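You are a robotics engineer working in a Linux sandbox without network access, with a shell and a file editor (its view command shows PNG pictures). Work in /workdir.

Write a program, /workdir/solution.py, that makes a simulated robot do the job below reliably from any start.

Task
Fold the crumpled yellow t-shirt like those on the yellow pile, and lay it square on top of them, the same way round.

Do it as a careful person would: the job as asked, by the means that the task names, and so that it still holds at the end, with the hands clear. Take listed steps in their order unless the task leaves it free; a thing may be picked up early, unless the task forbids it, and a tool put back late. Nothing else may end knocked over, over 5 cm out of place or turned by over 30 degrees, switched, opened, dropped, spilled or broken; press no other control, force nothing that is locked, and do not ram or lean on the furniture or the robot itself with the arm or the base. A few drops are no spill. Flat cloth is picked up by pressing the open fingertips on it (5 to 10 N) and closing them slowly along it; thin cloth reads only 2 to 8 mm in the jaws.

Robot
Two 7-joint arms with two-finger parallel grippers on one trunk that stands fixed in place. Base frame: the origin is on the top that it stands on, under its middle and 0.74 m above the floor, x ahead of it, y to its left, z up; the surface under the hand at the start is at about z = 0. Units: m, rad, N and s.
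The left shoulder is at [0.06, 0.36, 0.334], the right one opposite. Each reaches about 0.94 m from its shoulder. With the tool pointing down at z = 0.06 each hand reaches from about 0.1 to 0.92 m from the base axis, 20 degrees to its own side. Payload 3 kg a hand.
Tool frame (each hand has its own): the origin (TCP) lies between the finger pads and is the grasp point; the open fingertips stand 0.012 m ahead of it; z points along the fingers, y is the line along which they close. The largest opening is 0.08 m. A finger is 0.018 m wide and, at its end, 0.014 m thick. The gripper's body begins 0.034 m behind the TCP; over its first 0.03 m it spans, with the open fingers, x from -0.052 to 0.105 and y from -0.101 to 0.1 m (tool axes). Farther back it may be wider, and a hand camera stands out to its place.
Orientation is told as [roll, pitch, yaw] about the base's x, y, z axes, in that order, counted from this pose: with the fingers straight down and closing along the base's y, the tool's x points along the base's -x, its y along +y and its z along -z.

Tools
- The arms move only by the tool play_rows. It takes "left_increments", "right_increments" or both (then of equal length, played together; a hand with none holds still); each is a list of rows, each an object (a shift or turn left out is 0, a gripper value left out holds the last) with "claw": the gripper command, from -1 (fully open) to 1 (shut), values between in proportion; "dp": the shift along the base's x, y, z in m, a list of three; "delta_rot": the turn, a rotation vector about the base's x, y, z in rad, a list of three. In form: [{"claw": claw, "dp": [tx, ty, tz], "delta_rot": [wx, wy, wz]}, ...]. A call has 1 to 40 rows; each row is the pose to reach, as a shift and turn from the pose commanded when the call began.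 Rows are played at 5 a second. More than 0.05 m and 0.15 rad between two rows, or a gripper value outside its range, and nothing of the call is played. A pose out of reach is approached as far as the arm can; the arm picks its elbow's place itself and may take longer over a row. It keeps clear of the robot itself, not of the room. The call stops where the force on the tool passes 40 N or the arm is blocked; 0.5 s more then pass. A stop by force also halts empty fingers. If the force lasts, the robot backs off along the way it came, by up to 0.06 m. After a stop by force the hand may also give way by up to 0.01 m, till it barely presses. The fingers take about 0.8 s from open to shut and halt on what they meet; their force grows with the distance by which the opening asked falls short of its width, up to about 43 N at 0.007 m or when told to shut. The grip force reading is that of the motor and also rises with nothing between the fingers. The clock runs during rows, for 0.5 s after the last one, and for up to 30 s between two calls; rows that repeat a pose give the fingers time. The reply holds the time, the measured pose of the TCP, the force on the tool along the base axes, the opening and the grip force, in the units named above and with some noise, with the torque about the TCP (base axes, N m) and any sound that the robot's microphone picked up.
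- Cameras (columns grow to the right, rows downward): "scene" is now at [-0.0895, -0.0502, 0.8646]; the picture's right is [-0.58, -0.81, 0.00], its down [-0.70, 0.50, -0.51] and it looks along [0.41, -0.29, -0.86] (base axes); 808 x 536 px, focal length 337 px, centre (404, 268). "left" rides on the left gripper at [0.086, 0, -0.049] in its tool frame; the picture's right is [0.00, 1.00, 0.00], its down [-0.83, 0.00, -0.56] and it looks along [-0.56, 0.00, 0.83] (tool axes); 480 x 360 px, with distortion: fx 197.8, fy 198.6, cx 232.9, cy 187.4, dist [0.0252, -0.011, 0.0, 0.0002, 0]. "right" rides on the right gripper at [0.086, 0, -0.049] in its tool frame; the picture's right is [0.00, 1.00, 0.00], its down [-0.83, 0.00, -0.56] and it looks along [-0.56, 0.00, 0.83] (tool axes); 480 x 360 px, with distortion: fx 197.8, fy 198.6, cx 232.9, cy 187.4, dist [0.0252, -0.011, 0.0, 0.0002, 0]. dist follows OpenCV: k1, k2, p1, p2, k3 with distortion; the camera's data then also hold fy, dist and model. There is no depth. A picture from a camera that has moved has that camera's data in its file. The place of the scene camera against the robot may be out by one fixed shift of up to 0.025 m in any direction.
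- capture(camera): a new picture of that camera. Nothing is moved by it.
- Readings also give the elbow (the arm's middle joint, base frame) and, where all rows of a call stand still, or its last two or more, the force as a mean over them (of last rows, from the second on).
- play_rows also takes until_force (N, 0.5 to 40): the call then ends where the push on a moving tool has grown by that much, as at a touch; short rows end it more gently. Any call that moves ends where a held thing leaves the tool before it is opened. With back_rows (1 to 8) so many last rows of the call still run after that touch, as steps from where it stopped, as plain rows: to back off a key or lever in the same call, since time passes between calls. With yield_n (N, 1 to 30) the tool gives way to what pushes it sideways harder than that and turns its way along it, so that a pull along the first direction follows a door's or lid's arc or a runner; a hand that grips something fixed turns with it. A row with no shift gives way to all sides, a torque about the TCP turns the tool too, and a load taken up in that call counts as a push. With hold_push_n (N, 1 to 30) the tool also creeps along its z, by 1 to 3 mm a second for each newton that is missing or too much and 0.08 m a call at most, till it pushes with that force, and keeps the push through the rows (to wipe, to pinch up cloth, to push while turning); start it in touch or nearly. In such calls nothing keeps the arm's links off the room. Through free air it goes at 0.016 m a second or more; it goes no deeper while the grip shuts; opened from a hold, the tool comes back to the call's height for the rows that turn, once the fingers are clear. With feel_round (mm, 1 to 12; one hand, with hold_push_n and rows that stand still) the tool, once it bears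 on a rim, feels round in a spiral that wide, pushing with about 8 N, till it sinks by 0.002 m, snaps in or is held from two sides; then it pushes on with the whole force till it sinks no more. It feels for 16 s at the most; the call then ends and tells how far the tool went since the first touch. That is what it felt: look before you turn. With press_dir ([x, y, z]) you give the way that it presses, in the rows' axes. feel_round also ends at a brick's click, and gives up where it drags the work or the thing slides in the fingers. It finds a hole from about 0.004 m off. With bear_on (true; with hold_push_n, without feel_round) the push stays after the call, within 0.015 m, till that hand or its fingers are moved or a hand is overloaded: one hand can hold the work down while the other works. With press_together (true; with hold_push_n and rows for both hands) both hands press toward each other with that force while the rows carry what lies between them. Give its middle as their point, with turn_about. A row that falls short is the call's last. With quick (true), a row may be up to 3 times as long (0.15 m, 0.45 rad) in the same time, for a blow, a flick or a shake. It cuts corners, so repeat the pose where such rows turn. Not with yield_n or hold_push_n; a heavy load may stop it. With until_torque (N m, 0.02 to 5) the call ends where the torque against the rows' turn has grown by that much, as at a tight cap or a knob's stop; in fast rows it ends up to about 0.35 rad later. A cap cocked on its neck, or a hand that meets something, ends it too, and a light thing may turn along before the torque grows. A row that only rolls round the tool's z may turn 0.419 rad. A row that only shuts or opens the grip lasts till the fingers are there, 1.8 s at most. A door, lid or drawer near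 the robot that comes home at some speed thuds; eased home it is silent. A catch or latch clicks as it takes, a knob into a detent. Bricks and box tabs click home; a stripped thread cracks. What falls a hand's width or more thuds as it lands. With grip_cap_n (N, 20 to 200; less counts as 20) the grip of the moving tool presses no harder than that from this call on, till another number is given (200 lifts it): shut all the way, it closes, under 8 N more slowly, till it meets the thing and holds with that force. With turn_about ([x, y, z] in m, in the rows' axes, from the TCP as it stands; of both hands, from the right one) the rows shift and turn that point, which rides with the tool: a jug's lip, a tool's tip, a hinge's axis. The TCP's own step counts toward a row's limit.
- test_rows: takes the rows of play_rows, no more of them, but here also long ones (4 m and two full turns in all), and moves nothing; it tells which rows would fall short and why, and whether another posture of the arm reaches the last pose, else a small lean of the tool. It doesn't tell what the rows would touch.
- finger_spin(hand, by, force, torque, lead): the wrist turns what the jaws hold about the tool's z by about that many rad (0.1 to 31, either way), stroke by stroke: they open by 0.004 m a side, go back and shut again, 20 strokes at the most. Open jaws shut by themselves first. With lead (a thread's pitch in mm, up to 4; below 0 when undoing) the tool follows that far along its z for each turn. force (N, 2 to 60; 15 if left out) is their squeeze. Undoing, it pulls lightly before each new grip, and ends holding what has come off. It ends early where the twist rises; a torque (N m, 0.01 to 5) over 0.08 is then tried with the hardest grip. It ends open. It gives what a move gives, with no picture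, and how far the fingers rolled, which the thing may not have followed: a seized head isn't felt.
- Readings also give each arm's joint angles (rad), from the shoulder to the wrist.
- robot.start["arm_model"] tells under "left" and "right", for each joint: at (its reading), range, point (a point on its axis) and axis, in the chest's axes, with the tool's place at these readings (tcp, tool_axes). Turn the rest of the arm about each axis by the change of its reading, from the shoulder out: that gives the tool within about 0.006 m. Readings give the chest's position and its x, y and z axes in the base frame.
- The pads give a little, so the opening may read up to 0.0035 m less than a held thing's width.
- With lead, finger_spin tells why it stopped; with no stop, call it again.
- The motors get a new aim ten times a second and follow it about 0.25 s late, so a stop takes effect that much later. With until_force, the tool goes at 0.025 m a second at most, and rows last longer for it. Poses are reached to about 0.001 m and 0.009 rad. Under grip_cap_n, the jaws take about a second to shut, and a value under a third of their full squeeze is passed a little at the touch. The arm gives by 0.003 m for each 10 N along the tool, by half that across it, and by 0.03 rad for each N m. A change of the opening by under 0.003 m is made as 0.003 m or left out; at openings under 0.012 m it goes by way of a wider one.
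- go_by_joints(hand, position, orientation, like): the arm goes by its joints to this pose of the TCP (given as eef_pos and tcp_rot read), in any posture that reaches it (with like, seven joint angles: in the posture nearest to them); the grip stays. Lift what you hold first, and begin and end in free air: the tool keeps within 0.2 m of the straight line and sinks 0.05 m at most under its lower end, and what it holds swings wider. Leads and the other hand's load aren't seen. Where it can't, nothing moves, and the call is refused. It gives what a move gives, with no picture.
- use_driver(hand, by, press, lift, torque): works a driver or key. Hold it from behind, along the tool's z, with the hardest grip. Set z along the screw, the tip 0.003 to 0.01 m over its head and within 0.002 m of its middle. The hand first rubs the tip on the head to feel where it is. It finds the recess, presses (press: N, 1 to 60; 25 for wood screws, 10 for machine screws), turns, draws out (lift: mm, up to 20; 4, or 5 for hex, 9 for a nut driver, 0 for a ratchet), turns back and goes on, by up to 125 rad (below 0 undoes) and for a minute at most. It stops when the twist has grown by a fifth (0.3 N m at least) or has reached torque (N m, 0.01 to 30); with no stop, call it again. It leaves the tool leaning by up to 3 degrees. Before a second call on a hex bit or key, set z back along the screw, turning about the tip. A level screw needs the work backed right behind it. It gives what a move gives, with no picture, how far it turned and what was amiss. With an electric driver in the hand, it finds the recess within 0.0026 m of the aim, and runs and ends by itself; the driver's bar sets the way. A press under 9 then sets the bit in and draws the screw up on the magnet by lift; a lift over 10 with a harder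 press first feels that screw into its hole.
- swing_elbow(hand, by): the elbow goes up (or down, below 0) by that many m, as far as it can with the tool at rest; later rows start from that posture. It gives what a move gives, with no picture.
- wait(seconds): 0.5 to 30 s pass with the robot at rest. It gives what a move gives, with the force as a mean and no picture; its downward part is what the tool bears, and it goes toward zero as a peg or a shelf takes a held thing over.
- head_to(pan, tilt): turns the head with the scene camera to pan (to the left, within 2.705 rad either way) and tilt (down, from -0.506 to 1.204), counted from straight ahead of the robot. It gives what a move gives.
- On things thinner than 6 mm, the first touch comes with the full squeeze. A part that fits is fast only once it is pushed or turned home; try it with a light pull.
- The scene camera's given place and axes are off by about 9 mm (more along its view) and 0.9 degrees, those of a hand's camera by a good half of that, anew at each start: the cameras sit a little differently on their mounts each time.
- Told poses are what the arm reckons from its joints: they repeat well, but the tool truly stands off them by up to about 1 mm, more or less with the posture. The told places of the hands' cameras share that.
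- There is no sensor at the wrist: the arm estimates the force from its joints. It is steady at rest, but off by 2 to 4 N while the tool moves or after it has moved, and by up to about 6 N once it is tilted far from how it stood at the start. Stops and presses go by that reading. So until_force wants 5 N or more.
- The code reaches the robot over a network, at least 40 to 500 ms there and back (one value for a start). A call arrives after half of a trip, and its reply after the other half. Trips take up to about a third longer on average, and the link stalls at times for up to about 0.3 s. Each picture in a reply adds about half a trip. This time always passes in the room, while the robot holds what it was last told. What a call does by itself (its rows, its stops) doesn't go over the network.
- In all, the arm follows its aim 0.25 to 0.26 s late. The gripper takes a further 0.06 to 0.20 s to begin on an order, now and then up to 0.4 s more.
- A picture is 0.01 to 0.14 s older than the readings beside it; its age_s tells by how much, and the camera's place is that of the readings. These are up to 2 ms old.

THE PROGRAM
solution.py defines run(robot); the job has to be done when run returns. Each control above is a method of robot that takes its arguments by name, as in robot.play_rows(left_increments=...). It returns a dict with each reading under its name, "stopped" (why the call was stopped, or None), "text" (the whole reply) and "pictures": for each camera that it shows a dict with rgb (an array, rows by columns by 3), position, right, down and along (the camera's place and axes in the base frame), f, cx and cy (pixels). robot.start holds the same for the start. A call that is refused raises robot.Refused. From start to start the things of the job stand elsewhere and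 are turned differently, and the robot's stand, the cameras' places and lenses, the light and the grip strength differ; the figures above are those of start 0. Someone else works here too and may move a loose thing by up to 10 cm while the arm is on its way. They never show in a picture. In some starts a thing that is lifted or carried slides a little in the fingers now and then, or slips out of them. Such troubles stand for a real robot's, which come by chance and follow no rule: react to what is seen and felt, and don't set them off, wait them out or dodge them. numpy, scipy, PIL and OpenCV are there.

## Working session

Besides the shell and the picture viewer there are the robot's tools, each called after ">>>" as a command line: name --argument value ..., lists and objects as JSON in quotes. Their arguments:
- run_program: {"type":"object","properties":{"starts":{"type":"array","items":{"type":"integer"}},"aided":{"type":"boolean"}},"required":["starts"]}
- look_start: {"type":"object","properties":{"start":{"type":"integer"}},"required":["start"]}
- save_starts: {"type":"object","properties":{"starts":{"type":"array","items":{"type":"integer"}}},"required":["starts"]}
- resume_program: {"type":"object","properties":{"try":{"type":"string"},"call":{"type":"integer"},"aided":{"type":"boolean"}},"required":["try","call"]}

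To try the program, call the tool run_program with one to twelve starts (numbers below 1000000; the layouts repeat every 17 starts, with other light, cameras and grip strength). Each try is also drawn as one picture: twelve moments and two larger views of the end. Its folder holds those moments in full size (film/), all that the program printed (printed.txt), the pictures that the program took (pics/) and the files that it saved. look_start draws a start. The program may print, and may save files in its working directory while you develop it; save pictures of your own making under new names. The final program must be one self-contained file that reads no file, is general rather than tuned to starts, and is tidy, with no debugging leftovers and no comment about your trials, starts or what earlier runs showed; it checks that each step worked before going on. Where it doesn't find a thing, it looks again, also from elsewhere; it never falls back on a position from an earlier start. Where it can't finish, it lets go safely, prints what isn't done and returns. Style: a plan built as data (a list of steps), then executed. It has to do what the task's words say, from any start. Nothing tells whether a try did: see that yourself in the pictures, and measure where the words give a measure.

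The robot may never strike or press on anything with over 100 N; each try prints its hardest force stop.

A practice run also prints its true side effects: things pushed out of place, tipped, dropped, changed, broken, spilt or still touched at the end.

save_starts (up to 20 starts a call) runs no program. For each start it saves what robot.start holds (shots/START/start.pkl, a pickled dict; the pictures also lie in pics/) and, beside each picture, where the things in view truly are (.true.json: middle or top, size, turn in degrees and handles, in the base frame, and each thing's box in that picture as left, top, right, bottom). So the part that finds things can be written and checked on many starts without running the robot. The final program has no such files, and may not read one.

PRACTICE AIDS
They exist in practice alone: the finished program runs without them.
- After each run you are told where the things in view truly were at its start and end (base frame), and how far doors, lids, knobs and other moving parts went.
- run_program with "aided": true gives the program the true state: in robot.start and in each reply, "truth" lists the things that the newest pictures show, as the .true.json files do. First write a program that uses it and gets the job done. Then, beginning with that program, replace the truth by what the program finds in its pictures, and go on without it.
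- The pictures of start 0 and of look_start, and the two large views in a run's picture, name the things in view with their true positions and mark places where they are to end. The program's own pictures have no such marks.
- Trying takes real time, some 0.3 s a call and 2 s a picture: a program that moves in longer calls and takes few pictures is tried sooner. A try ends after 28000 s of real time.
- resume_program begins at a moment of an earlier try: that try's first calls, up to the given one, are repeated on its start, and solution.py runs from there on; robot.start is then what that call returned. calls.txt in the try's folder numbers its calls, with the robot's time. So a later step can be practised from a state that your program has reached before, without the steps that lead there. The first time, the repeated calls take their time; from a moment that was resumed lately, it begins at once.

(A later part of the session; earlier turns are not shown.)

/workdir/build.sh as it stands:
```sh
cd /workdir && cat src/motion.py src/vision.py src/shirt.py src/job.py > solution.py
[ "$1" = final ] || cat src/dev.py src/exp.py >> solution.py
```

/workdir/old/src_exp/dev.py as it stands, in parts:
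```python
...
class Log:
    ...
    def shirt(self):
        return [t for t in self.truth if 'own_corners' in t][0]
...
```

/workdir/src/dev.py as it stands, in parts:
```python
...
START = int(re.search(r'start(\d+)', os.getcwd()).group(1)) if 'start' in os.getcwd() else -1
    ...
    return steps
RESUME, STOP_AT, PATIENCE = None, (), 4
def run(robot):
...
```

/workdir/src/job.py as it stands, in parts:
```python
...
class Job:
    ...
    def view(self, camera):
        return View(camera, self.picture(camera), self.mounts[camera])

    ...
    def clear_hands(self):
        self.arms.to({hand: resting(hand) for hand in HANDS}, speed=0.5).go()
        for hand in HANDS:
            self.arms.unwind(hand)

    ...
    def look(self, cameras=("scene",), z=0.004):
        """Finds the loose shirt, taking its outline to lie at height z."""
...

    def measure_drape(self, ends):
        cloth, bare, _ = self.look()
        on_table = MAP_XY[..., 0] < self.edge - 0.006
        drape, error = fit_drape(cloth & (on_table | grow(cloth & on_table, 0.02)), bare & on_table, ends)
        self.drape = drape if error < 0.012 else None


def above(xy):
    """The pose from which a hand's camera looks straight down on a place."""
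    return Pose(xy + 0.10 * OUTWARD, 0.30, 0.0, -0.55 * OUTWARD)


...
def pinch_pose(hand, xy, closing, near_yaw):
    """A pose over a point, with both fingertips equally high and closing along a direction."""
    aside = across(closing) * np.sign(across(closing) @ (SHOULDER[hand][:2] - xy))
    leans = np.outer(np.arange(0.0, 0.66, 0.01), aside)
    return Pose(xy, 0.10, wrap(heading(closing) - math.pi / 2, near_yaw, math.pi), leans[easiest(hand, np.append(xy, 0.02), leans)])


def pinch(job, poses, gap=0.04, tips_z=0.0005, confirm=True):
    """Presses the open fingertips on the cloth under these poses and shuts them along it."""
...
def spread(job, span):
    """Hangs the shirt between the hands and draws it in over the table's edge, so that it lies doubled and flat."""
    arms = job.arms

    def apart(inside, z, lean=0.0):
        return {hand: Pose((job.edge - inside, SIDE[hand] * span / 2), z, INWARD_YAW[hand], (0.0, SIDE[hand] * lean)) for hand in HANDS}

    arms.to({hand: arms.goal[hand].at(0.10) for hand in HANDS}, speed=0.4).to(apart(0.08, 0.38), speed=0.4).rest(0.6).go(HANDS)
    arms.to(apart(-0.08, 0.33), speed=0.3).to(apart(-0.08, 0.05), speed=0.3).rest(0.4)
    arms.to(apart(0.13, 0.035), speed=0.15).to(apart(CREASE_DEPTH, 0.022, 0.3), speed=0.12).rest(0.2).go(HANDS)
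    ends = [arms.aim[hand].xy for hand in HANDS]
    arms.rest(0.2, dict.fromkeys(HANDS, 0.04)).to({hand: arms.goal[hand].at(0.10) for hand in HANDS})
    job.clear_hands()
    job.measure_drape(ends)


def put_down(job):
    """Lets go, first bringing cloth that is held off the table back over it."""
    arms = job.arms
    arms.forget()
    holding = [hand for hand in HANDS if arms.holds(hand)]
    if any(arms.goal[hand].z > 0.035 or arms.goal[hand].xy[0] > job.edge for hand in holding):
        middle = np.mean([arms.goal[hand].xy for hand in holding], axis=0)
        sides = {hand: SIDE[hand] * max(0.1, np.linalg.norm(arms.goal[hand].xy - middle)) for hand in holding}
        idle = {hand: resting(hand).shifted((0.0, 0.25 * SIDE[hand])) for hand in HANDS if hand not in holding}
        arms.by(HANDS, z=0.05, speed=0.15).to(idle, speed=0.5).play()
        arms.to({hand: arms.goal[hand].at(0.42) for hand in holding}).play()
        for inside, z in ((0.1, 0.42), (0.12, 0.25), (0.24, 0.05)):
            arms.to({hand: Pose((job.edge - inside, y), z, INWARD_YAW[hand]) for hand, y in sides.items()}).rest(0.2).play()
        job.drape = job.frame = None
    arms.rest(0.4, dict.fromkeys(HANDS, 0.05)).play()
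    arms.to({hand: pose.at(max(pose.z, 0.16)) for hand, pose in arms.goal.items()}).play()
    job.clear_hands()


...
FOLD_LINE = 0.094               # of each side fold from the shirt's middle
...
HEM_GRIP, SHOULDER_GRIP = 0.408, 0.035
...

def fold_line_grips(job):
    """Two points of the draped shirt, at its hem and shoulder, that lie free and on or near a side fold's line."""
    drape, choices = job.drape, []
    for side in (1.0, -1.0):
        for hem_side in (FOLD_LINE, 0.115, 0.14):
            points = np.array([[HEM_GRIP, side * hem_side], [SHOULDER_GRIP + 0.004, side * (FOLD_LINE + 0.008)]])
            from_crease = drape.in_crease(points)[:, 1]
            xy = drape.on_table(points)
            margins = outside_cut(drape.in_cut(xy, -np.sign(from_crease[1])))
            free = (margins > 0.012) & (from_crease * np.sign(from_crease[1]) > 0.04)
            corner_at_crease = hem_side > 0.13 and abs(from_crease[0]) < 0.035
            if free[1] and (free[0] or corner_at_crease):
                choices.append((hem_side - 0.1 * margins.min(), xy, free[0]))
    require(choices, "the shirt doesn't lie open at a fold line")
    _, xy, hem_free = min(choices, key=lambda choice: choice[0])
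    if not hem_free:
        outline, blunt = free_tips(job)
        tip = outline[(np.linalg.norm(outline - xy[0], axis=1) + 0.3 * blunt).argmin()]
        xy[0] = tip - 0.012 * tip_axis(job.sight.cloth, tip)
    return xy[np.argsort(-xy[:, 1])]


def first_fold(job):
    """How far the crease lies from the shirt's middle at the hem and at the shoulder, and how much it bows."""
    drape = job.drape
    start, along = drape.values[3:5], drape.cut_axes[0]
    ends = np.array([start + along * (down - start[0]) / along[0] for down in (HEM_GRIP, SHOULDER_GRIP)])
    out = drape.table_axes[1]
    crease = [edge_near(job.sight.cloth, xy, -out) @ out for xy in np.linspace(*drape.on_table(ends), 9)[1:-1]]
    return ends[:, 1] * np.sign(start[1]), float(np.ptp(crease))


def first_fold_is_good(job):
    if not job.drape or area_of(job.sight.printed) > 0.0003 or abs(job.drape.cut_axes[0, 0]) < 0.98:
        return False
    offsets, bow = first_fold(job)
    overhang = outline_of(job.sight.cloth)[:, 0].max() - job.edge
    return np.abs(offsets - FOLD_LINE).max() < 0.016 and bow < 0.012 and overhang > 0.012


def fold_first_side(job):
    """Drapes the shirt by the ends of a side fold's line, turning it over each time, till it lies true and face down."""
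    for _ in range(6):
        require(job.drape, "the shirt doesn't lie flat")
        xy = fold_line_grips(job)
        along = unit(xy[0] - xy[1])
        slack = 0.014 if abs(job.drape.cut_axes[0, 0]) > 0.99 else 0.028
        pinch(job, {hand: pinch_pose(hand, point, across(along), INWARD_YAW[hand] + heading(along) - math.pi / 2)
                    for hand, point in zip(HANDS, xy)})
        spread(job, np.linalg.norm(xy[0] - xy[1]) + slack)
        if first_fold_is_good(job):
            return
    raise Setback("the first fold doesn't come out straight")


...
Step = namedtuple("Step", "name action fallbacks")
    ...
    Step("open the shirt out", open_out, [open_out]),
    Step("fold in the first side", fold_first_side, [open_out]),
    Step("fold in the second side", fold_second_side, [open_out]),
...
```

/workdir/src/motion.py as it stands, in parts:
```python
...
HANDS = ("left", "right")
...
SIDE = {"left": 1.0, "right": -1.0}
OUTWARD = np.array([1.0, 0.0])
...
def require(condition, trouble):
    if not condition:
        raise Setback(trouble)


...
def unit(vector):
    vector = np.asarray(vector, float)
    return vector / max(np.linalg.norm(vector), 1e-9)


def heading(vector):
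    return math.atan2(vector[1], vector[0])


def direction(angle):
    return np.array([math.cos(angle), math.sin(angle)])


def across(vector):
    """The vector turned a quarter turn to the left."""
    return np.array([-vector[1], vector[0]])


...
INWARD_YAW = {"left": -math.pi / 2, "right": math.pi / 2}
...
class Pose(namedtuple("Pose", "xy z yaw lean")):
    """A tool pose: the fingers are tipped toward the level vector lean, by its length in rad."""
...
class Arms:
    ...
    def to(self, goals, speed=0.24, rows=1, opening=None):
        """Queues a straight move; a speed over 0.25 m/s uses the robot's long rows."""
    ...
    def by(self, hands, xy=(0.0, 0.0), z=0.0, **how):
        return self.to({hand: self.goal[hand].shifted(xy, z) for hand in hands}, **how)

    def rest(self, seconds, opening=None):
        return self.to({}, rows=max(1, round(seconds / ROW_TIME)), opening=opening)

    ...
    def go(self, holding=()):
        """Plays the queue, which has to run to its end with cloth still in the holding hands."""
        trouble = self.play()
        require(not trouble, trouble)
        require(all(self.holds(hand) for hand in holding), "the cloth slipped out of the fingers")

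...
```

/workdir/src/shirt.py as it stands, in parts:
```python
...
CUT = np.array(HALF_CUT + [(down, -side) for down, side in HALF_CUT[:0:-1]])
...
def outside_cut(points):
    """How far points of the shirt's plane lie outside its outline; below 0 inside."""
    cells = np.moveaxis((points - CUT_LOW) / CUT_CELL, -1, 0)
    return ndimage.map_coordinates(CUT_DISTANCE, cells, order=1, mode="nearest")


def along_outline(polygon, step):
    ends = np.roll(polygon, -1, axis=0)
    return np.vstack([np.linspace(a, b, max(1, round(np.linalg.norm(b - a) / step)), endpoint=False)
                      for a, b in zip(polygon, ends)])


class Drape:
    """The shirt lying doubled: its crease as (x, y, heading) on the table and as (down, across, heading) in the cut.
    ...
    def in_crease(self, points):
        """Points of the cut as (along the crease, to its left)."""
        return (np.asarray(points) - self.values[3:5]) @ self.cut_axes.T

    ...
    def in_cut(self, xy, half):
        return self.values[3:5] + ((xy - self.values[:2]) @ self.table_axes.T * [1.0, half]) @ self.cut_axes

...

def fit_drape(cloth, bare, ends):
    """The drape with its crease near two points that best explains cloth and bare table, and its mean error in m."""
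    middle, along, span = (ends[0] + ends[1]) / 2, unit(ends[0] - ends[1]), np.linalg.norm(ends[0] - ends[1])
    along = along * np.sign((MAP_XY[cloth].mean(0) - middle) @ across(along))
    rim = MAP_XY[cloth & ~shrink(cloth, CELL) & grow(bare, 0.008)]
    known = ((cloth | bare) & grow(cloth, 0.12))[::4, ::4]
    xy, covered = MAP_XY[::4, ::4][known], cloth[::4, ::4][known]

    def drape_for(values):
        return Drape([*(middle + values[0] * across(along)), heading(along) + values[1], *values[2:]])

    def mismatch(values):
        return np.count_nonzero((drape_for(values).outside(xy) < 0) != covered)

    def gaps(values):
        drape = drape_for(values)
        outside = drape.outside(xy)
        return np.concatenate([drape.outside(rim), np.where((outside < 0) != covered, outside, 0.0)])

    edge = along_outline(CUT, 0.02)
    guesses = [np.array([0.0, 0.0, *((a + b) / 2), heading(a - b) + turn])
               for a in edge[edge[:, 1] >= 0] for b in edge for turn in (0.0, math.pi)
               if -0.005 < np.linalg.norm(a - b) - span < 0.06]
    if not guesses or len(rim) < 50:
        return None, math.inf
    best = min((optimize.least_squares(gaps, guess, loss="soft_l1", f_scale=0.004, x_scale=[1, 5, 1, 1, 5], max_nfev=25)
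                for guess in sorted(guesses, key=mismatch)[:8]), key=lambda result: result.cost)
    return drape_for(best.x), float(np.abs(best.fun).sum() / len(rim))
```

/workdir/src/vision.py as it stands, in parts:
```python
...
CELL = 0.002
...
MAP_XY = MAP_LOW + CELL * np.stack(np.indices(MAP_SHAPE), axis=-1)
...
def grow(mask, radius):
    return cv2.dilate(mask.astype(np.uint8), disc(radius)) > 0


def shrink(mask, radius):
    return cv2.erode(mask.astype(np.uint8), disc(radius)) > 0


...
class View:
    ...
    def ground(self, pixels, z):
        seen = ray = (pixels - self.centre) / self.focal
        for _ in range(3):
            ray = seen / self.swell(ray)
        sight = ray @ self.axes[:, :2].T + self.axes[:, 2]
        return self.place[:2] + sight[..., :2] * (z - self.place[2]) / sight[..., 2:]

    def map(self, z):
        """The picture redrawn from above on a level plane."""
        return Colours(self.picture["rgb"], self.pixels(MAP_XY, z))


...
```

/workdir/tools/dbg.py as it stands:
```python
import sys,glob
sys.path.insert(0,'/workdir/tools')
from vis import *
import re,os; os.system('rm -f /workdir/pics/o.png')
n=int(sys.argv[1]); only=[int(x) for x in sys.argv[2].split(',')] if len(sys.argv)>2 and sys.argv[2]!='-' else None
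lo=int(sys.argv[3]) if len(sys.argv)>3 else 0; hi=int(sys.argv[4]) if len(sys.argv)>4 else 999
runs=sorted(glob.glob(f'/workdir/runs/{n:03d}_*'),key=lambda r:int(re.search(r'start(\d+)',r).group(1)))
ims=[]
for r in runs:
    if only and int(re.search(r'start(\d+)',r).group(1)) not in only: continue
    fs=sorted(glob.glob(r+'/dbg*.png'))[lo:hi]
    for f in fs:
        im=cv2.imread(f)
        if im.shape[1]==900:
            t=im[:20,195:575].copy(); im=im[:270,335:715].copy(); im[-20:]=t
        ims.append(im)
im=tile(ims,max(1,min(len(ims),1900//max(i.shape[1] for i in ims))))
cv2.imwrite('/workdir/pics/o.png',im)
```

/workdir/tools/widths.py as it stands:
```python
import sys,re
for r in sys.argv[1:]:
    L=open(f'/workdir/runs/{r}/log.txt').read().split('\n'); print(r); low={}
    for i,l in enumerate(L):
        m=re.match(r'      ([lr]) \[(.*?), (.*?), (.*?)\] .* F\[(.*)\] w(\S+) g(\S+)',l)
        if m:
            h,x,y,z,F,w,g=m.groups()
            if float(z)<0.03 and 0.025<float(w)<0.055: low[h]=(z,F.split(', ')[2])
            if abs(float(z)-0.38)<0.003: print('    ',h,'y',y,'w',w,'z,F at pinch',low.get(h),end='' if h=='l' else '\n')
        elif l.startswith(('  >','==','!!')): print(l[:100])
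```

View /workdir/pics/o.png

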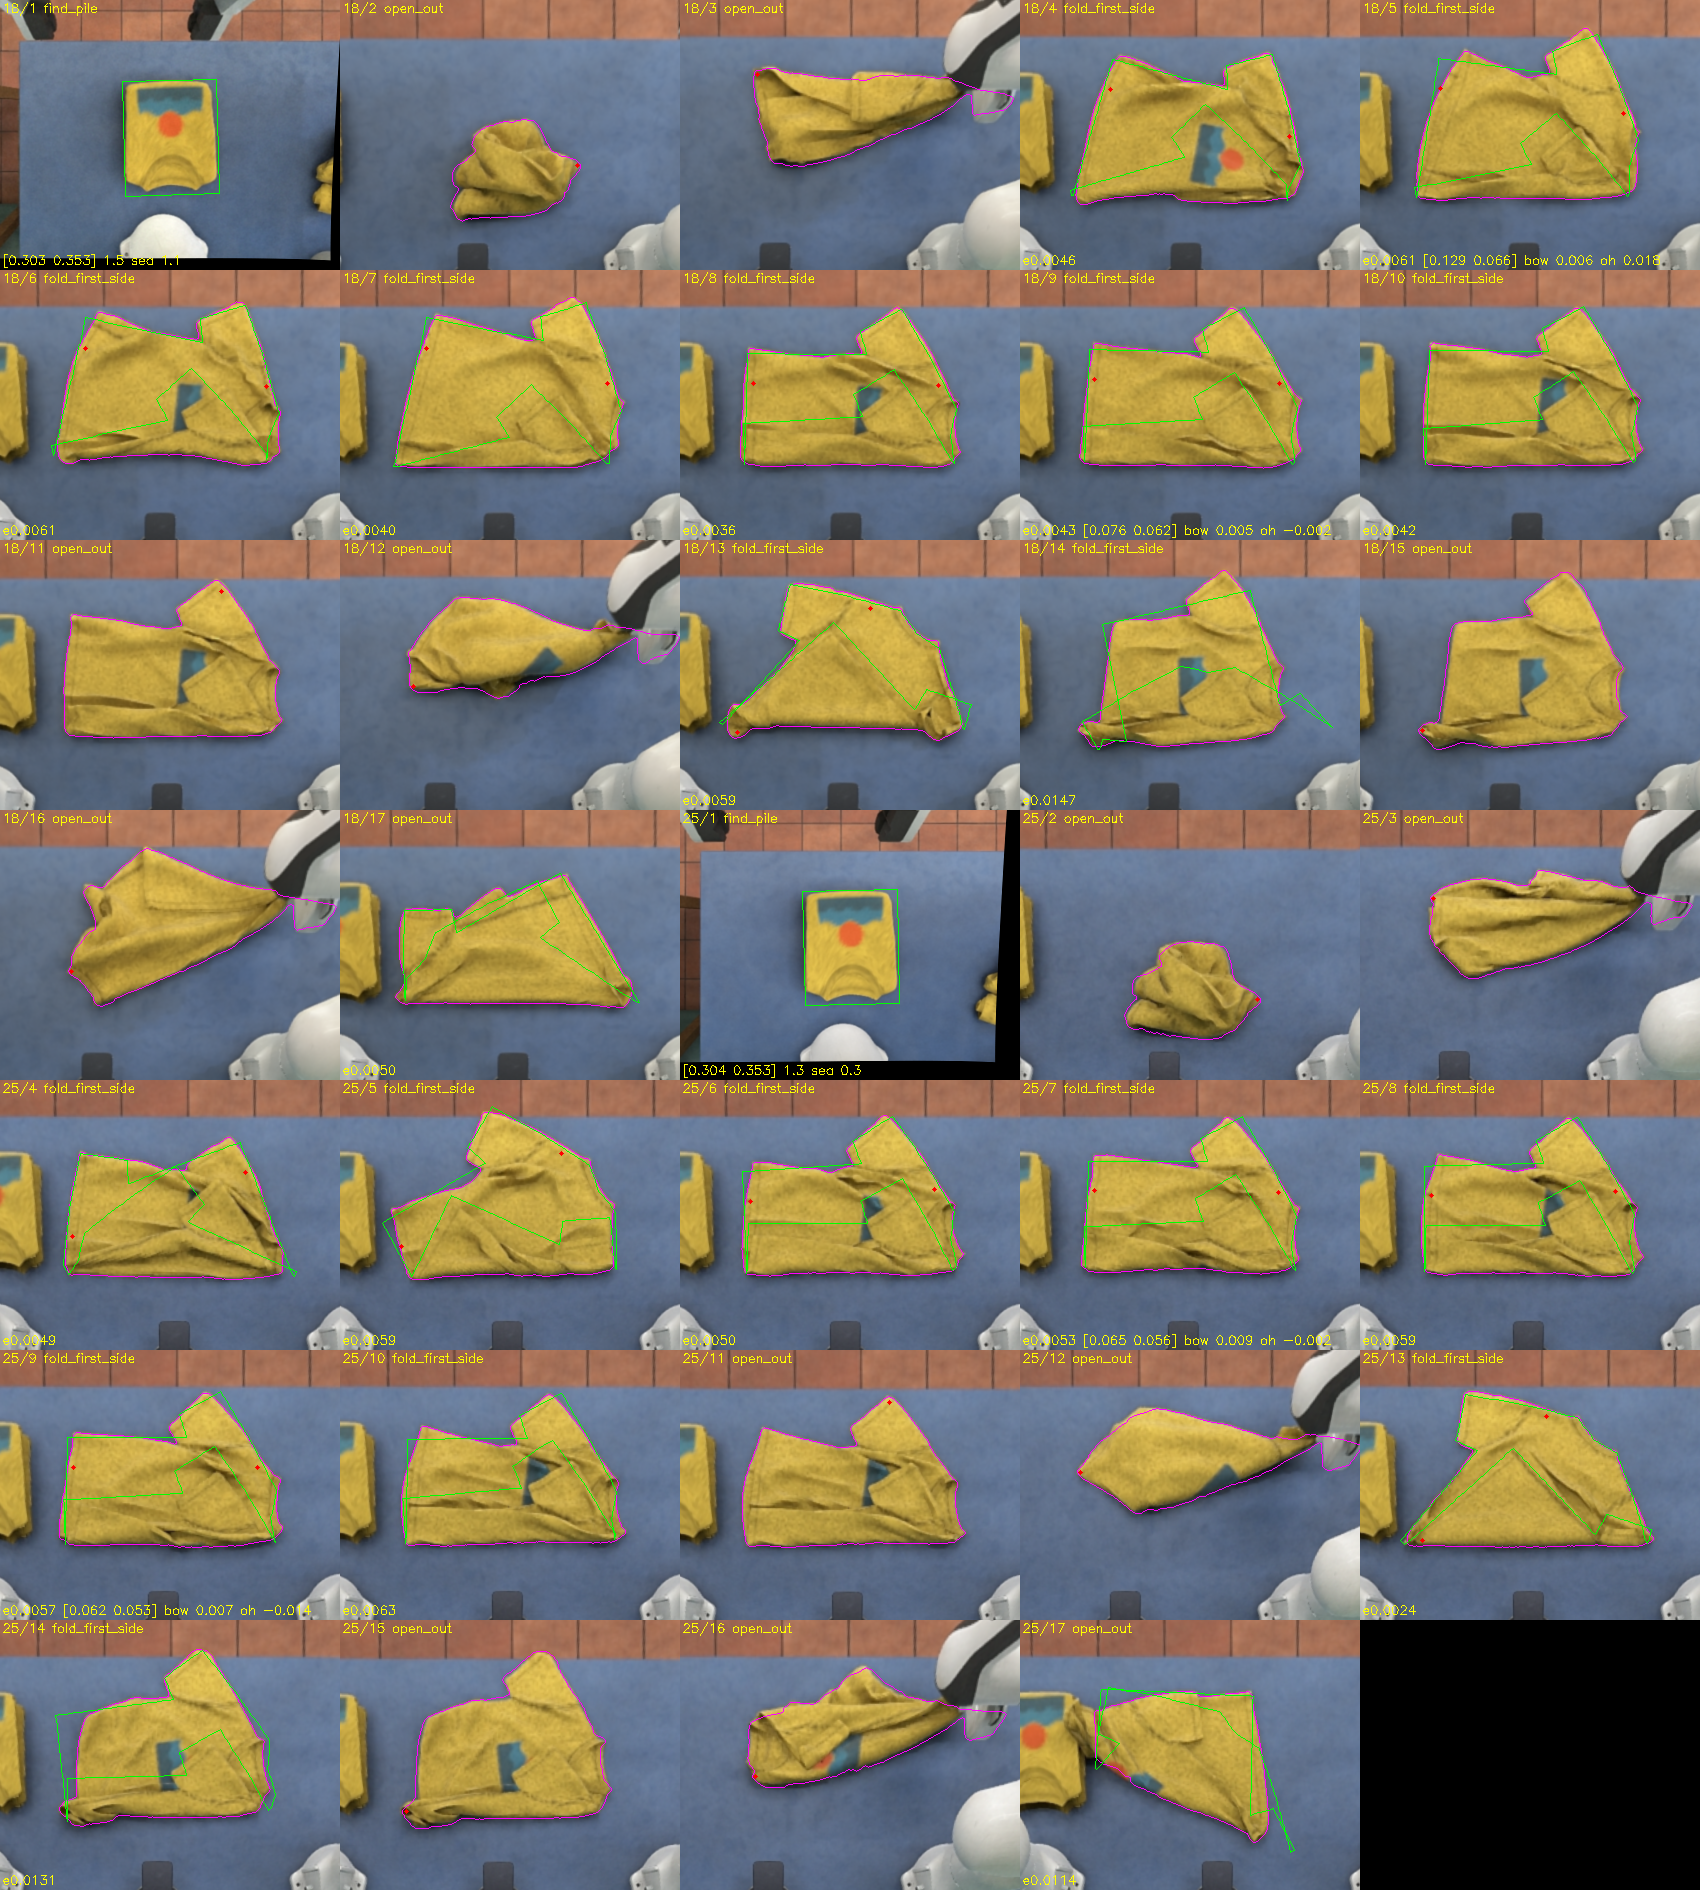

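```bash
cd /workdir && python tools/dbg.py 37 29,33 0 14 && python tools/widths.py 037_start29 037_start33 037_start20| grep -v "^==" | head -80
```

```text
037_start29
  > agreeing 527
  > [0.303 0.452] 1.5 sea 3.1
     l y 0.1969 w 0.0028 z,F at pinch ('0.0164', '11.4')     r y -0.1965 w 0.0028 z,F at pinch ('0.0161', '6.6')
  > e0.0110
     l y 0.1994 w 0.0028 z,F at pinch ('0.0135', '8.5')     r y -0.1989 w 0.0024 z,F at pinch ('0.014', '15.5')
  > e0.0101
     l y 0.1997 w 0.0024 z,F at pinch ('0.0165', '2.5')     r y -0.1989 w 0.0038 z,F at pinch ('0.0157', '8.1')
  > e0.0110
  > [0.087 0.06 ] bow 0.003 oh -0.014
     l y 0.191 w 0.0018 z,F at pinch ('0.0127', '22.9')     r y -0.1918 w 0.0032 z,F at pinch ('0.0143', '19.2')
  > e0.0044
  > [0.158 0.085] bow 0.008 oh 0.026
     l y 0.1981 w 0.0032 z,F at pinch ('0.0145', '6.2')     r y -0.198 w 0.0035 z,F at pinch ('0.0144', '14.4')
  > e0.0037
     l y 0.1913 w 0.0035 z,F at pinch ('0.015', '13.6')     r y -0.192 w 0.0035 z,F at pinch ('0.0149', '9.2')
  > e0.0051
  > [0.097 0.089] bow 0.006 oh 0.020
  > 0.428x0.183 +0.010 -0.011 88.6
  > 0.210x0.196 +0.009 -0.013 -92.3
  > 0.210x0.188 +0.003 -0.011 -0.3
  > [0.303 0.452] 1.6 sea 3.4
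  > 0.210x0.188 +0.001 -0.009 -0.2
  > [0.307 0.447] -1.0 sea -2.6
!! undone []
037_start33
  > agreeing 578
  > [0.305 0.654] 1.1 sea 6.3
     l y 0.2002 w 0.0041 z,F at pinch ('0.0166', '10.7')     r y -0.2002 w 0.003 z,F at pinch ('0.0174', '7.2')
  > e0.0096
!! Couldn't fold in the first side: the shirt doesn't lie open at a fold line
     l y 0.2245 w 0.0033 z,F at pinch ('0.0147', '6.5')     r y -0.2237 w 0.0037 z,F at pinch ('0.0149', '4.6')
  > e0.0030
     l y 0.1947 w 0.003 z,F at pinch ('0.0177', '12.3')     r y -0.1947 w 0.0037 z,F at pinch ('0.0149', '8.9')
  > e0.0048
     l y 0.1916 w 0.0041 z,F at pinch ('0.0154', '1.1')     r y -0.1912 w 0.0041 z,F at pinch ('0.0153', '3.3')
  > e0.0051
  > [0.104 0.09 ] bow 0.003 oh 0.016
  > 0.431x0.187 +0.009 -0.013 87.2
  > 0.216x0.192 +0.010 -0.010 -93.8
  > 0.216x0.187 +0.002 -0.005 -1.4
  > [0.305 0.653] 1.6 sea 2.4
  > [0.306 0.506] 3.5 sea 4.9
  > 0.216x0.188 +0.002 -0.006 -1.5
  > [0.315 0.51 ] 3.4 sea 5.9
  > [0.316 0.51 ] 3.4 sea 5.6
  > [0.308 0.665] 2.0 sea 4.7
!! undone []
037_start20
  > agreeing 707
  > [0.304 0.502] 1.2 sea 3.7
     l y 0.2048 w 0.0036 z,F at pinch ('0.015', '6.8')     r y -0.2045 w 0.0017 z,F at pinch ('0.0166', '10.2')
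  > e0.0047
     l y 0.1987 w 0.0027 z,F at pinch ('0.0143', '12.6')     r y -0.1981 w 0.0034 z,F at pinch ('0.0152', '18.7')
  > e0.0062
  > [0.128 0.055] bow 0.005 oh 0.012
     l y 0.1998 w 0.0027 z,F at pinch ('0.0141', '5.4')     r y -0.1987 w 0.0038 z,F at pinch ('0.015', '28.1')
  > e0.0038
     l y 0.198 w 0.0025 z,F at pinch ('0.0148', '11.1')     r y -0.1993 w 0.0041 z,F at pinch ('0.0145', '20.4')
  > e0.0043
  > [0.131 0.058] bow 0.002 oh 0.008
     l y 0.1985 w 0.0027 z,F at pinch ('0.0141', '11.6')     r y -0.1994 w 0.0036 z,F at pinch ('0.0148', '8.2')
  > e0.0049
     l y 0.1981 w 0.0024 z,F at pinch ('0.015', '9.4')     r y -0.1989 w 0.0036 z,F at pinch ('0.0143', '37.4')
  > e0.0055
     l y 0.1983 w 0.0027 z,F at pinch ('0.0156', '3.1')     r y -0.1984 w 0.0032 z,F at pinch ('0.0148', '3.6')
  > e0.0038
!! Couldn't fold in the first side: the first fold doesn't come out straight
     l y 0.22 w 0.0025 z,F at pinch ('0.0147', '10.8')     r y -0.2203 w 0.0029 z,F at pinch ('0.0147', '4.1')
  > e0.0027
     l y 0.1914 w 0.0029 z,F at pinch ('0.0171', '-0.4')     r y -0.1915 w 0.0036 z,F at pinch ('0.015', '3.7')
  > e0.0055
     l y 0.1912 w 0.0042 z,F at pinch ('0.0162', '4.4')     r y -0.1915 w 0.0029 z,F at pinch ('0.0148', '3.5')
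  > e0.0040
  > [0.085 0.096] bow 0.003 oh 0.024
  > 0.424x0.188 +0.011 -0.011 87.4
  > 0.212x0.192 +0.010 -0.014 -94.6
  > 0.212x0.193 +0.001 -0.009 -1.1
  > [0.304 0.501] 1.6 sea 2.3
  > 0.212x0.193 +0.001 -0.009 -1.1
```

View /workdir/pics/o.png

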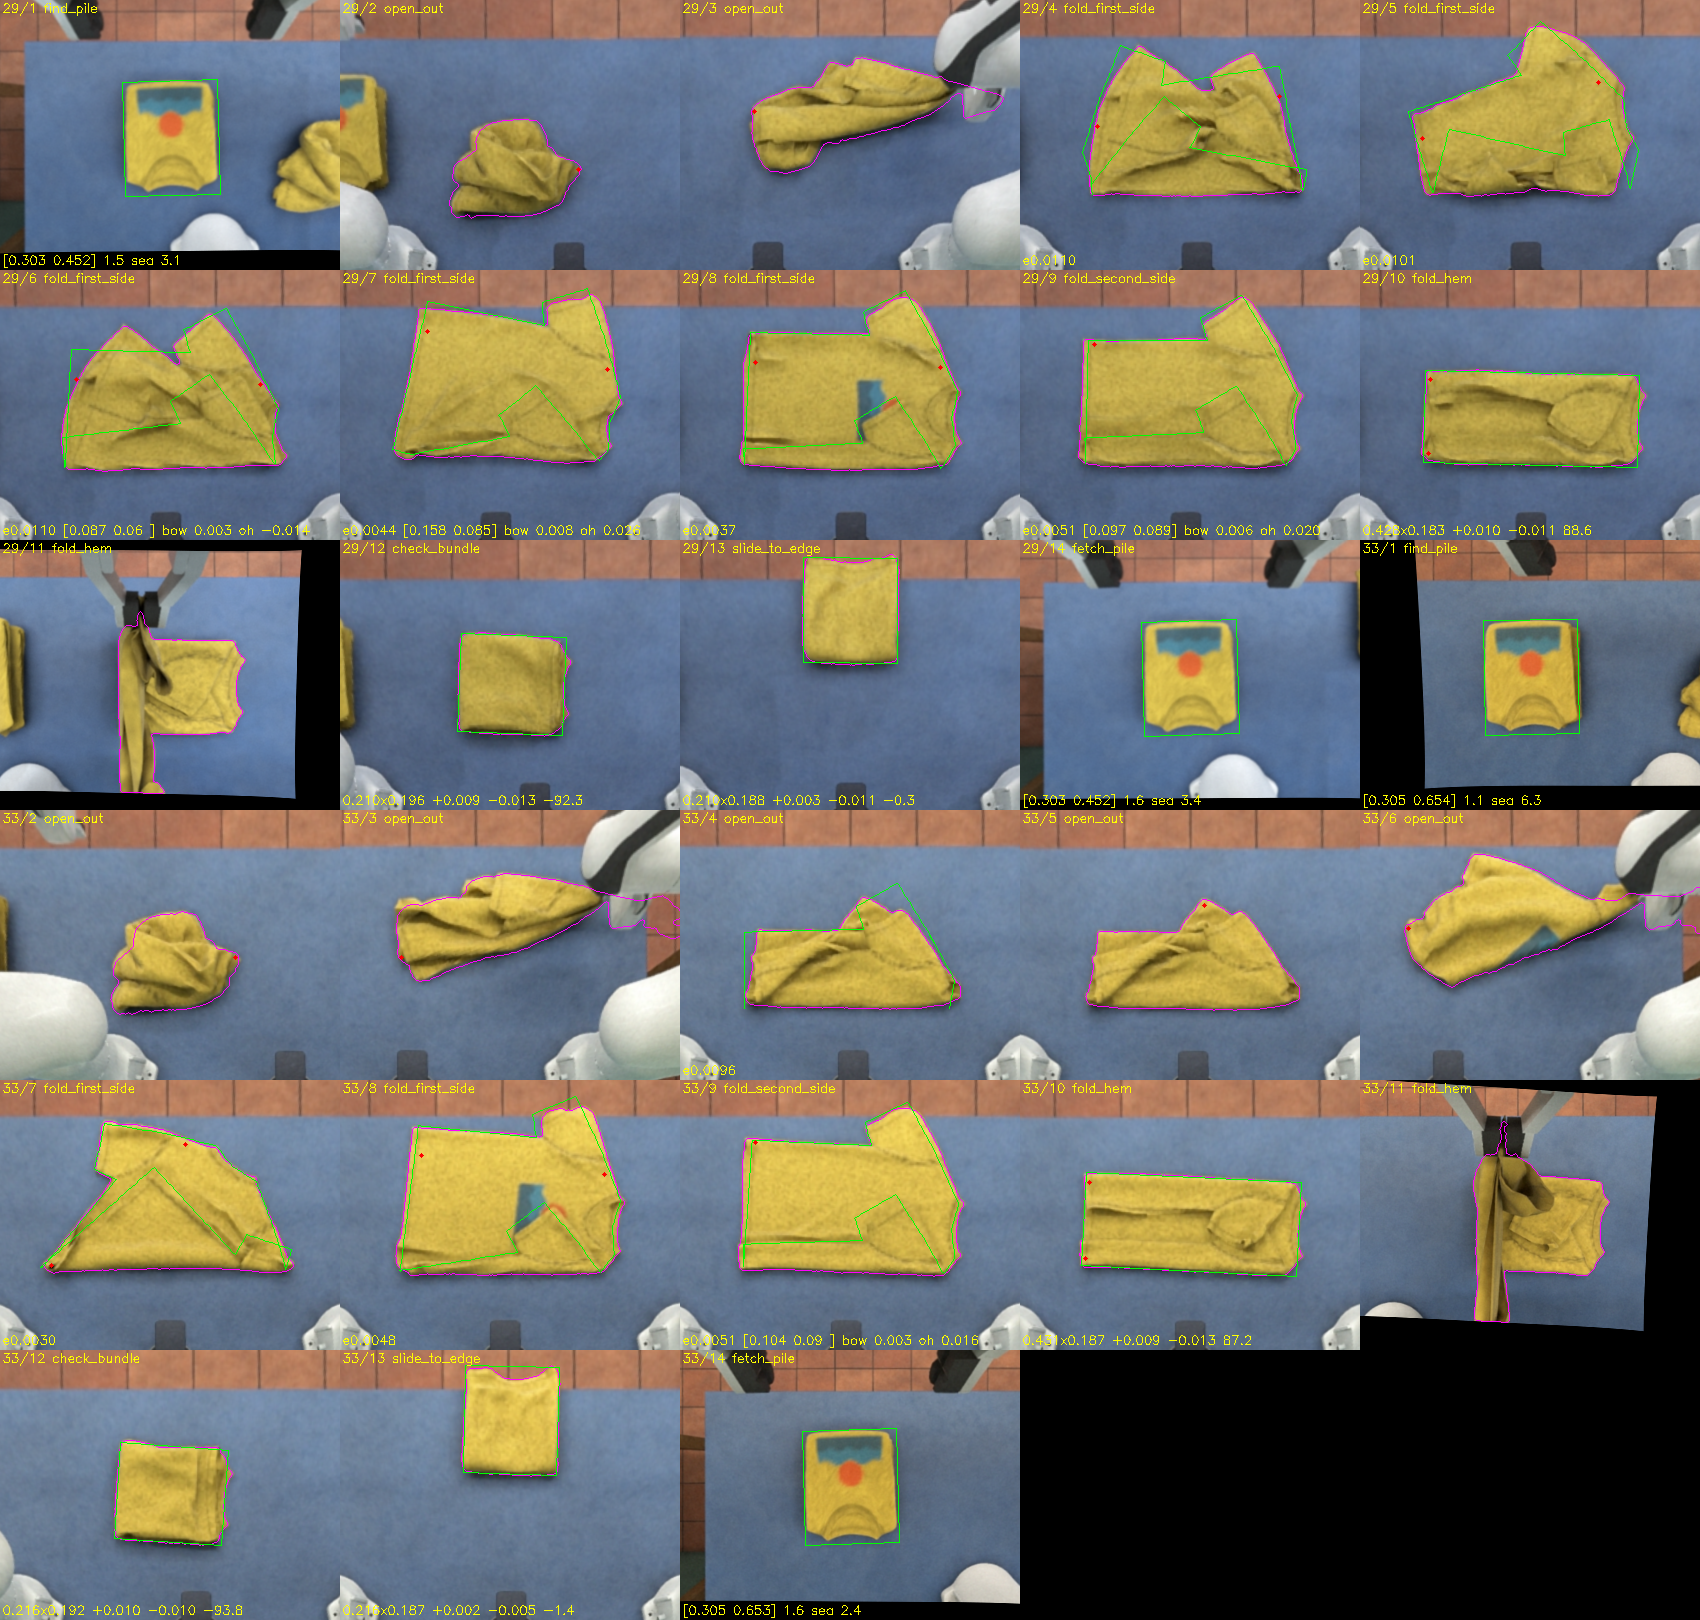

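```bash
cd /workdir && cp -r src old/src_037 && python - <<'EOF'
import re
s=open('src/shirt.py').read()
a=s.index('def fit_drape')
s=s[:a]+'''def drapes_between(ends, toward):
    """The drapes that a shirt can have which was held by its outline at two points and lies toward a third."""
    middle, along, span = (ends[0] + ends[1]) / 2, unit(ends[0] - ends[1]), np.linalg.norm(ends[0] - ends[1])
    along = along * np.sign((toward - middle) @ across(along))
    edge = along_outline(CUT, 0.02)
    return [Drape([*middle, heading(along), *((a + b) / 2), heading(a - b) + turn])
            for a in edge[edge[:, 1] >= 0] for b in edge for turn in (0.0, math.pi)
            if -0.005 < np.linalg.norm(a - b) - span < 0.06]


def drape_with(points, xy):
    """The drape whose crease lies clear of the shirt, and which has two points of its cut near two of the table."""
    turn = heading(xy[0] - xy[1]) - heading(points[0] - points[1])
    return Drape([*(xy.mean(0) - 0.35 * direction(turn + math.pi / 2)), turn, *(points.mean(0) - [0.0, 0.35]), 0.0])


def fit_drape(cloth, bare, guesses):
    """The drape near one of the guesses that best explains cloth and bare table, and its mean error in m."""
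    rim = MAP_XY[cloth & ~shrink(cloth, CELL) & grow(bare, 0.008)]
    known = ((cloth | bare) & grow(cloth, 0.12))[::4, ::4]
    xy, covered = MAP_XY[::4, ::4][known], cloth[::4, ::4][known]

    def changed(drape, by):
        return Drape(drape.values + [*(by[0] * drape.table_axes[1]), *by[1:]])

    def mismatch(drape):
        return np.count_nonzero((drape.outside(xy) < 0) != covered)

    def gaps(by, guess):
        drape = changed(guess, by)
        outside = drape.outside(xy)
        return np.concatenate([drape.outside(rim), np.where((outside < 0) != covered, outside, 0.0)])

    if not guesses or len(rim) < 50:
        return None, math.inf
    best, guess = min(((optimize.least_squares(gaps, np.full(5, 0.001), args=(guess,), loss="soft_l1", f_scale=0.004,
                                               x_scale=[0.01, 0.05, 0.01, 0.01, 0.05], max_nfev=25), guess)
                       for guess in sorted(guesses, key=mismatch)[:8]), key=lambda fit: fit[0].cost)
    return changed(guess, best.x), float(np.abs(best.fun).sum() / len(rim))
'''
open('src/shirt.py','w').write(s)

j=open('src/job.py').read()
a=j.index('    def measure_drape'); b=j.index('def above(xy)')
j=j[:a]+'''    def measure_drape(self, guesses):
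        cloth, bare, _ = self.look()
        on_table = MAP_XY[..., 0] < self.edge - 0.006
        drape, error = fit_drape(cloth & (on_table | grow(cloth & on_table, 0.02)), bare & on_table, guesses)
        self.drape = drape if error < 0.016 else None


'''+j[b:]
j=j.replace("    job.measure_drape(ends)\n","    job.measure_drape(drapes_between(ends, ends[0] + OUTWARD))\n")
a=j.index('def put_down')
j=j[:a]+'''def pinch_pair(job, xy):
    """Pinches two points, the left hand taking the first, with the jaws closing across the line between them."""
    along = unit(xy[0] - xy[1])
    pinch(job, {hand: pinch_pose(hand, point, across(along), INWARD_YAW[hand] + heading(along) - math.pi / 2)
                for hand, point in zip(HANDS, xy)})


def free_points(job, points):
    """Where two points of the cut lie, leftmost first, if nothing lies on or under them; else None."""
    drape = job.drape
    if not drape:
        return None
    from_crease, xy = drape.in_crease(points)[:, 1], drape.on_table(points)
    half = np.sign(from_crease[0])
    if (half * from_crease).min() < 0.04 or outside_cut(drape.in_cut(xy, -half)).min() < 0.012 or xy[:, 0].max() > job.edge - 0.015:
        return None
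    return xy[np.argsort(-xy[:, 1])]


SHOULDERS = np.array([[0.057, 0.135], [0.057, -0.135]])


def lay_flat(job):
    """Hangs the shirt by its shoulders and lays it down along the table with its print up."""
    arms, side = job.arms, SIDE[job.near]
    xy = free_points(job, SHOULDERS)
    require(xy is not None, "the shoulders don't lie free")
    pinch_pair(job, xy)
    half, x = np.linalg.norm(xy[0] - xy[1]) / 2 + 0.003, max(0.325, job.edge - 0.165)

    def apart(middle, z, turn, lean=(0.0, 0.0)):
        return {hand: Pose(middle + SIDE[hand] * half * direction(math.pi / 2 + turn), z, INWARD_YAW[hand] + turn, lean)
                for hand in HANDS}

    job.drape = None
    arms.by(HANDS, z=0.08, speed=0.4).to(apart((0.42, 0.0), 0.45, 0.0), speed=0.4).rest(0.8).go(HANDS)
    front = (job.view("scene").map(0.3).sun & (np.abs(MAP_XY[..., 1]) < 0.1) & (MAP_XY[..., 0] > 0.33)).sum() > 50
    turn = -side * math.pi / 2 if front else side * math.pi / 2
    for share in (0.33, 0.67, 1.0):
        arms.to(apart((0.42 - 0.04 * share, 0.19 * share * side), 0.45 - 0.03 * share, share * turn, -0.4 * share * OUTWARD), speed=0.3)
    arms.rest(0.6).to(apart((x + 0.02, 0.17 * side), 0.39, turn, -0.4 * OUTWARD), speed=0.2)
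    arms.to(apart((x, -0.15 * side), 0.07, turn, -0.4 * OUTWARD), speed=0.2)
    arms.to(apart((x, -0.22 * side), 0.022, turn, -0.4 * OUTWARD), speed=0.12).rest(0.2).go(HANDS)
    held = np.array([arms.aim[hand].xy for hand in HANDS])
    arms.rest(0.2, dict.fromkeys(HANDS, 0.04)).by(HANDS, z=0.10)
    for share in (0.67, 0.33, 0.0):
        arms.to(apart((0.40, -0.22 * share * side), 0.22, share * turn), speed=0.5)
    job.clear_hands()
    job.measure_drape([drape_with(SHOULDERS, held[::way]) for way in (1, -1)])


'''+j[a:]
a=j.index('def fold_line_grips'); b=j.index('def first_fold(job)')
j=j[:a]+'''def fold_line_grips(job):
    """The ends of the outer side fold's line, at the hem and at the shoulder."""
    require(job.drape, "the shirt doesn't lie flat")
    lines = [np.array([[HEM_GRIP, side * FOLD_LINE], [SHOULDER_GRIP + 0.004, side * (FOLD_LINE + 0.008)]]) for side in (1, -1)]
    xy = free_points(job, max(lines, key=lambda points: job.drape.on_table(points)[:, 0].sum()))
    require(xy is not None, "the shirt doesn't lie open at a fold line")
    return xy


'''+j[b:]
a=j.index('    for _ in range(6):\n        require(job.drape'); b=j.index('        if first_fold_is_good(job):')
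j=j[:a]+'''    for _ in range(3):
        xy = fold_line_grips(job)
        pinch_pair(job, xy)
        spread(job, np.linalg.norm(xy[0] - xy[1]) + 0.014)
'''+j[b:]
j=j.replace('''    Step("fold in the first side"''','''    Step("lay it flat", lay_flat, [open_out]),
    Step("fold in the first side"''')
open('src/job.py','w').write(j)
EOF
cat > src/exp.py <<'EOF'
import shutil
RESUME = {25:'037_start25/job_110_fold_first_side.pkl', 18:'037_start18/job_110_fold_first_side.pkl', 20:'037_start20/job_110_fold_first_side.pkl', 33:'037_start33/job_050_fold_first_side.pkl'}[START]
FIRST='lay_flat'; PATIENCE = 1; STOP_AT=('fold_second_side','open_out')
EOF
python - <<'EOF'
s=open('/workdir/src/dev.py').read()
s=s.replace("RESUME, STOP_AT, PATIENCE = None, (), 4","RESUME, STOP_AT, PATIENCE, FIRST = None, (), 4, None")
s=s.replace("first = re.search(r'job_\\d+_(\\w+)\\.pkl', RESUME).group(1);","first = FIRST or re.search(r'job_\\d+_(\\w+)\\.pkl', RESUME).group(1);")
open('/workdir/src/dev.py','w').write(s)
EOF
sh build.sh; cat tools/t_fit.py; cat tools/fake.py | head -60; cat tools/dry.py
```

```text
import sys,pickle,glob,time; sys.path.insert(0,'/workdir/tools')
from vis import *
for f in ('motion','vision','shirt'): exec(open(f'/workdir/src/{f}.py').read())
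cases=[('008_start16',-3,(.55,.226),(.55,-.226)),('008_start4',-3,(.55,.235),(.55,-.235)),('008_start10',-3,(.55,.2136),(.55,-.2137)),('008_start5',-4,(.55,.197),(.55,-.197)),('009_start16',-1,(.525,.155),(.61,-.155))]
ims=[]
for r,i,l,rr in cases:
    mounts=pickle.load(open(f'/workdir/runs/{r.replace("009","008")}/mounts.pkl','rb'))
    f=sorted(glob.glob(f'/workdir/runs/{r}/pics/*scene.png'))[i]
    m=View('scene',load(f),mounts['scene']).map(0.004)
    c=m.cloth&grow(m.yellow,0.03); c=ndimage.binary_fill_holes(shrink(grow(c,0.004),0.004))
    c=[b for b in blobs(c,0.01) if abs(MAP_XY[b].mean(0)[1])<0.2][0]
    bare=(m.table|m.floor)&~c
    t=time.time(); d,e=fit_drape(c,bare,[np.array(l),np.array(rr)])
    print(r,time.time()-t,e,d.in_cut(np.array([l,rr]),1.0).round(3))
    im=m.rgb.astype(np.uint8)[...,::-1].copy(); im=cv2.resize(im,None,fx=2,fy=2)
    for p in d.on_table(along_outline(CUT,0.004)): cv2.circle(im,tuple(((p-MAP_LOW)/CELL*2+.5).round().astype(int)[::-1].tolist()),1,(255,0,255),-1)
    im=im[::-1,::-1][:520,700:1320].copy(); cv2.putText(im,f'{r} {e:.4f}',(5,500),0,.6,(0,255,255)); ims.append(im)
cv2.imwrite('/workdir/pics/o.png',tile(ims,3))
# dry run of solution.py against a kinematic dummy: checks row limits and code paths
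import sys,pickle,os,numpy as np,glob
sys.path.insert(0,'/workdir/tools')
from vis import load
from scipy.spatial.transform import Rotation as R
class Fake:
    class Refused(Exception): pass
    def __init__(s,run):
        n=int(run.split('start')[1]); s.start=pickle.load(open(f'/workdir/shots/{n%17}/start.pkl','rb')); s.st={k:v for k,v in s.start.items() if k!='pictures'}
        s.pics={c:[f for f in sorted(glob.glob(run+f'/pics/*_{c}.png'))[1:]] for c in('scene','left','right')}; s.st['clock']=0.
    def head_to(s,**k): return dict(s.st)
    def wait(s,**k): return dict(s.st)
    def go_by_joints(s,hand,position,orientation,like=None):
        s.st[hand+'_eef_pos']=list(position); s.st[hand+'_tcp_rot']=list(orientation); return dict(s.st)
    def capture(s,camera):
        l=s.pics[camera]; f=l.pop(0) if len(l)>1 else l[0]
        return dict(pictures={camera:load(f)},stopped=None,text='')
    def play_rows(s,quick=False,**k):
        for h in('left','right'):
            rows=k.get(h+'_increments')
            if not rows: continue
            assert len(rows)<=40
            p=np.zeros(3); r=R.identity(); m=3 if quick else 1
            for x in rows:
                q=R.from_rotvec(x['delta_rot']); assert np.linalg.norm(x['dp']-p)<=.05*m,(h,x,p); assert (q*r.inv()).magnitude()<=.15*m,(h,x,(q*r.inv()).magnitude())
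                p=np.array(x['dp']); r=q
                if 'claw' in x: s.st[h+'_width']=max(.003,.04*(1-x['claw']))
            s.st[h+'_eef_pos']=list(np.round(s.st[h+'_eef_pos']+p,6)); s.st[h+'_tcp_rot']=list(np.round((r*R.from_euler('xyz',s.st[h+'_tcp_rot'])).as_euler('xyz'),6))
            s.st[h+'_ft_force']=[0,0,max(0,(0.016-s.st[h+'_eef_pos'][2])*3000)]
            n=len(rows)
        s.st['clock']+=.2*n+.5
        return dict(s.st)
if __name__=='__main__':
    run=sys.argv[1]; d='/tmp/fake_start'+run.split('start')[1]; os.makedirs(d,exist_ok=True); os.chdir(d); os.system('rm -f *')
    import runpy; f=Fake('/workdir/runs/'+run); runpy.run_path('/workdir/solution.py')['run'](f); print('ok clock',f.st['clock'])
# kinematic dry run of single steps with canned pictures
import sys,os,pickle; sys.path.insert(0,'/workdir/tools'); sys.path.insert(0,'/workdir')
from fake import *
os.makedirs('/tmp/dry_start16',exist_ok=True); os.chdir('/tmp/dry_start16'); os.system('rm -f *')
import solution as S
from solution import *
R_='/workdir/runs/'
f=Fake(R_+'011_start16'); job=Job(Log(f))
def feed(**k):
    for c,l in k.items(): f.pics[c]=[R_+x for x in l]
survey(job); print('edge',job.edge)
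job.pile=Frame(np.array([.305,.655]),OUTWARD,.229,.189); job.pile_top=.042
P='011_start16/pics/'
Job.confirm_unmoved=lambda s:None
feed(scene=[P+'010_scene.png',P+'017_scene.png',P+'026_scene.png'],left=[P+'011_left.png',P+'018_left.png'],right=[P+'012_right.png'])
import glob; print(sorted(os.path.basename(x) for x in glob.glob(R_+P+'*scene.png')))
open_out(job); print(job.drape.values)
feed(scene=[P+os.path.basename(x) for x in sorted(glob.glob(R_+P+'*scene.png'))][int(sys.argv[1]):])
job.measure_drape([np.array([.2,.186]),np.array([.2,-.186])]); print(fold_line_grips(job))
print(sorted(os.path.basename(x) for x in glob.glob(R_+'016_start16/pics/*scene.png')), sorted(os.path.basename(x) for x in glob.glob(R_+'025_start16/pics/*.png')))
feed(scene=['016_start16/pics/045_scene.png','016_start16/pics/055_scene.png'])
job.measure_drape([np.array([.2,.186]),np.array([.2,-.186])]); print(first_fold_is_good(job))
fold_second_side(job); check_strip(job); shift_strip(job)
feed(scene=['025_start16/pics/077_scene.png','025_start16/pics/090_scene.png'],left=['025_start16/pics/070_left.png'])
fold_hem(job); check_bundle(job); slide_to_edge(job)
l=sorted(glob.glob(R_+'031_start16/pics/*_left.png')); print([os.path.basename(x) for x in l])
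feed(left=[x[len(R_):] for x in l[:2]]+[l[1][len(R_):]])
fetch_pile(job); lay_on_pile(job); smooth_collar(job)
feed(left=['034_start16/pics/162_left.png'])
try: check_pile(job)
except Setback as e: print(e)
put_down(job)
```

```bash
cd /workdir && sed -i 's/np.full(5, 0.001)/np.zeros(5)/' src/shirt.py && sh build.sh && python -c "import solution" && sed -n 108,112p runs/037_start25/calls.txt | cut -c1-150
```

```text
Traceback (most recent call last):
  File "<string>", line 1, in <module>
    import solution
  File "/workdir/solution.py", line 1368, in <module>
    RESUME = {25:'037_start25/job_110_fold_first_side.pkl', 18:'037_start18/job_110_fold_first_side.pkl', 20:'037_start20/job_110_fold_first_side.pkl', 33:'037_start33/job_050_fold_first_side.pkl'}[START]
             ~~~~~~~~~~~~~~~~~~~~~~~~~~~~~~~~~~~~~~~~~~~~~~~~~~~~~~~~~~~~~~~~~~~~~~~~~~~~~~~~~~~~~~~~~~~~~~~~~~~~~~~~~~~~~~~~~~~~~~~~~~~~~~~~~~~~~~~~~~~~~~~~~~~~~~~~~~~~~~~~~~~~~~~~~~~~~~~~~~~~~~~~^^^^^^^
KeyError: -1
```

>>> resume_program --try "037_start25" --call 110

```text
start 25: the program ran to its end; ended at 320 s after 20 calls; force stops 2, the hardest at 40 N; side effects: none; picture: runs/038_start25/film.png
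truly, at the start (base frame, m): yellow t-shirt middle [0.208, -0.048, 0.026], its own corners (two of the hem, then the upper outer ends) [[0.193, -0.036, 0.001], [0.206, -0.102, 0.001], [0.214, -0.143, 0.005], [0.17, 0.043, 0.001]], the middle of its top edge [0.169, -0.157, 0.001], 24% lying open; folded yellow t-shirt middle [0.305, 0.355, 0.031], turned 91.0 degrees
truly, at the end (base frame, m): yellow t-shirt middle [0.333, 0.006, 0.015], its own corners (two of the hem, then the upper outer ends) [[0.384, -0.132, 0.002], [0.395, 0.133, 0.003], [0.26, 0.183, 0.006], [0.303, -0.197, 0.015]], the middle of its top edge [0.301, 0.009, 0.014], 44% lying open; folded yellow t-shirt middle [0.305, 0.355, 0.031], turned 91.0 degrees; folded yellow t-shirt middle [0.295, 0.351, 0.01], turned 89.0 degrees
Couldn't jump: jump
Couldn't lay it flat: the left hand fell short
undone ['lay it flat', 'fold in the first side', 'fold in the second side', 'check the side folds', 'give the hands room along the strip', 'fold the hem up to the shoulders', 'check the folded shirt', "slide it to the table's edge", 'bring the pile within reach of both hands', 'lay the shirt on the pile', 'smooth the collar', 'check the pile']
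```

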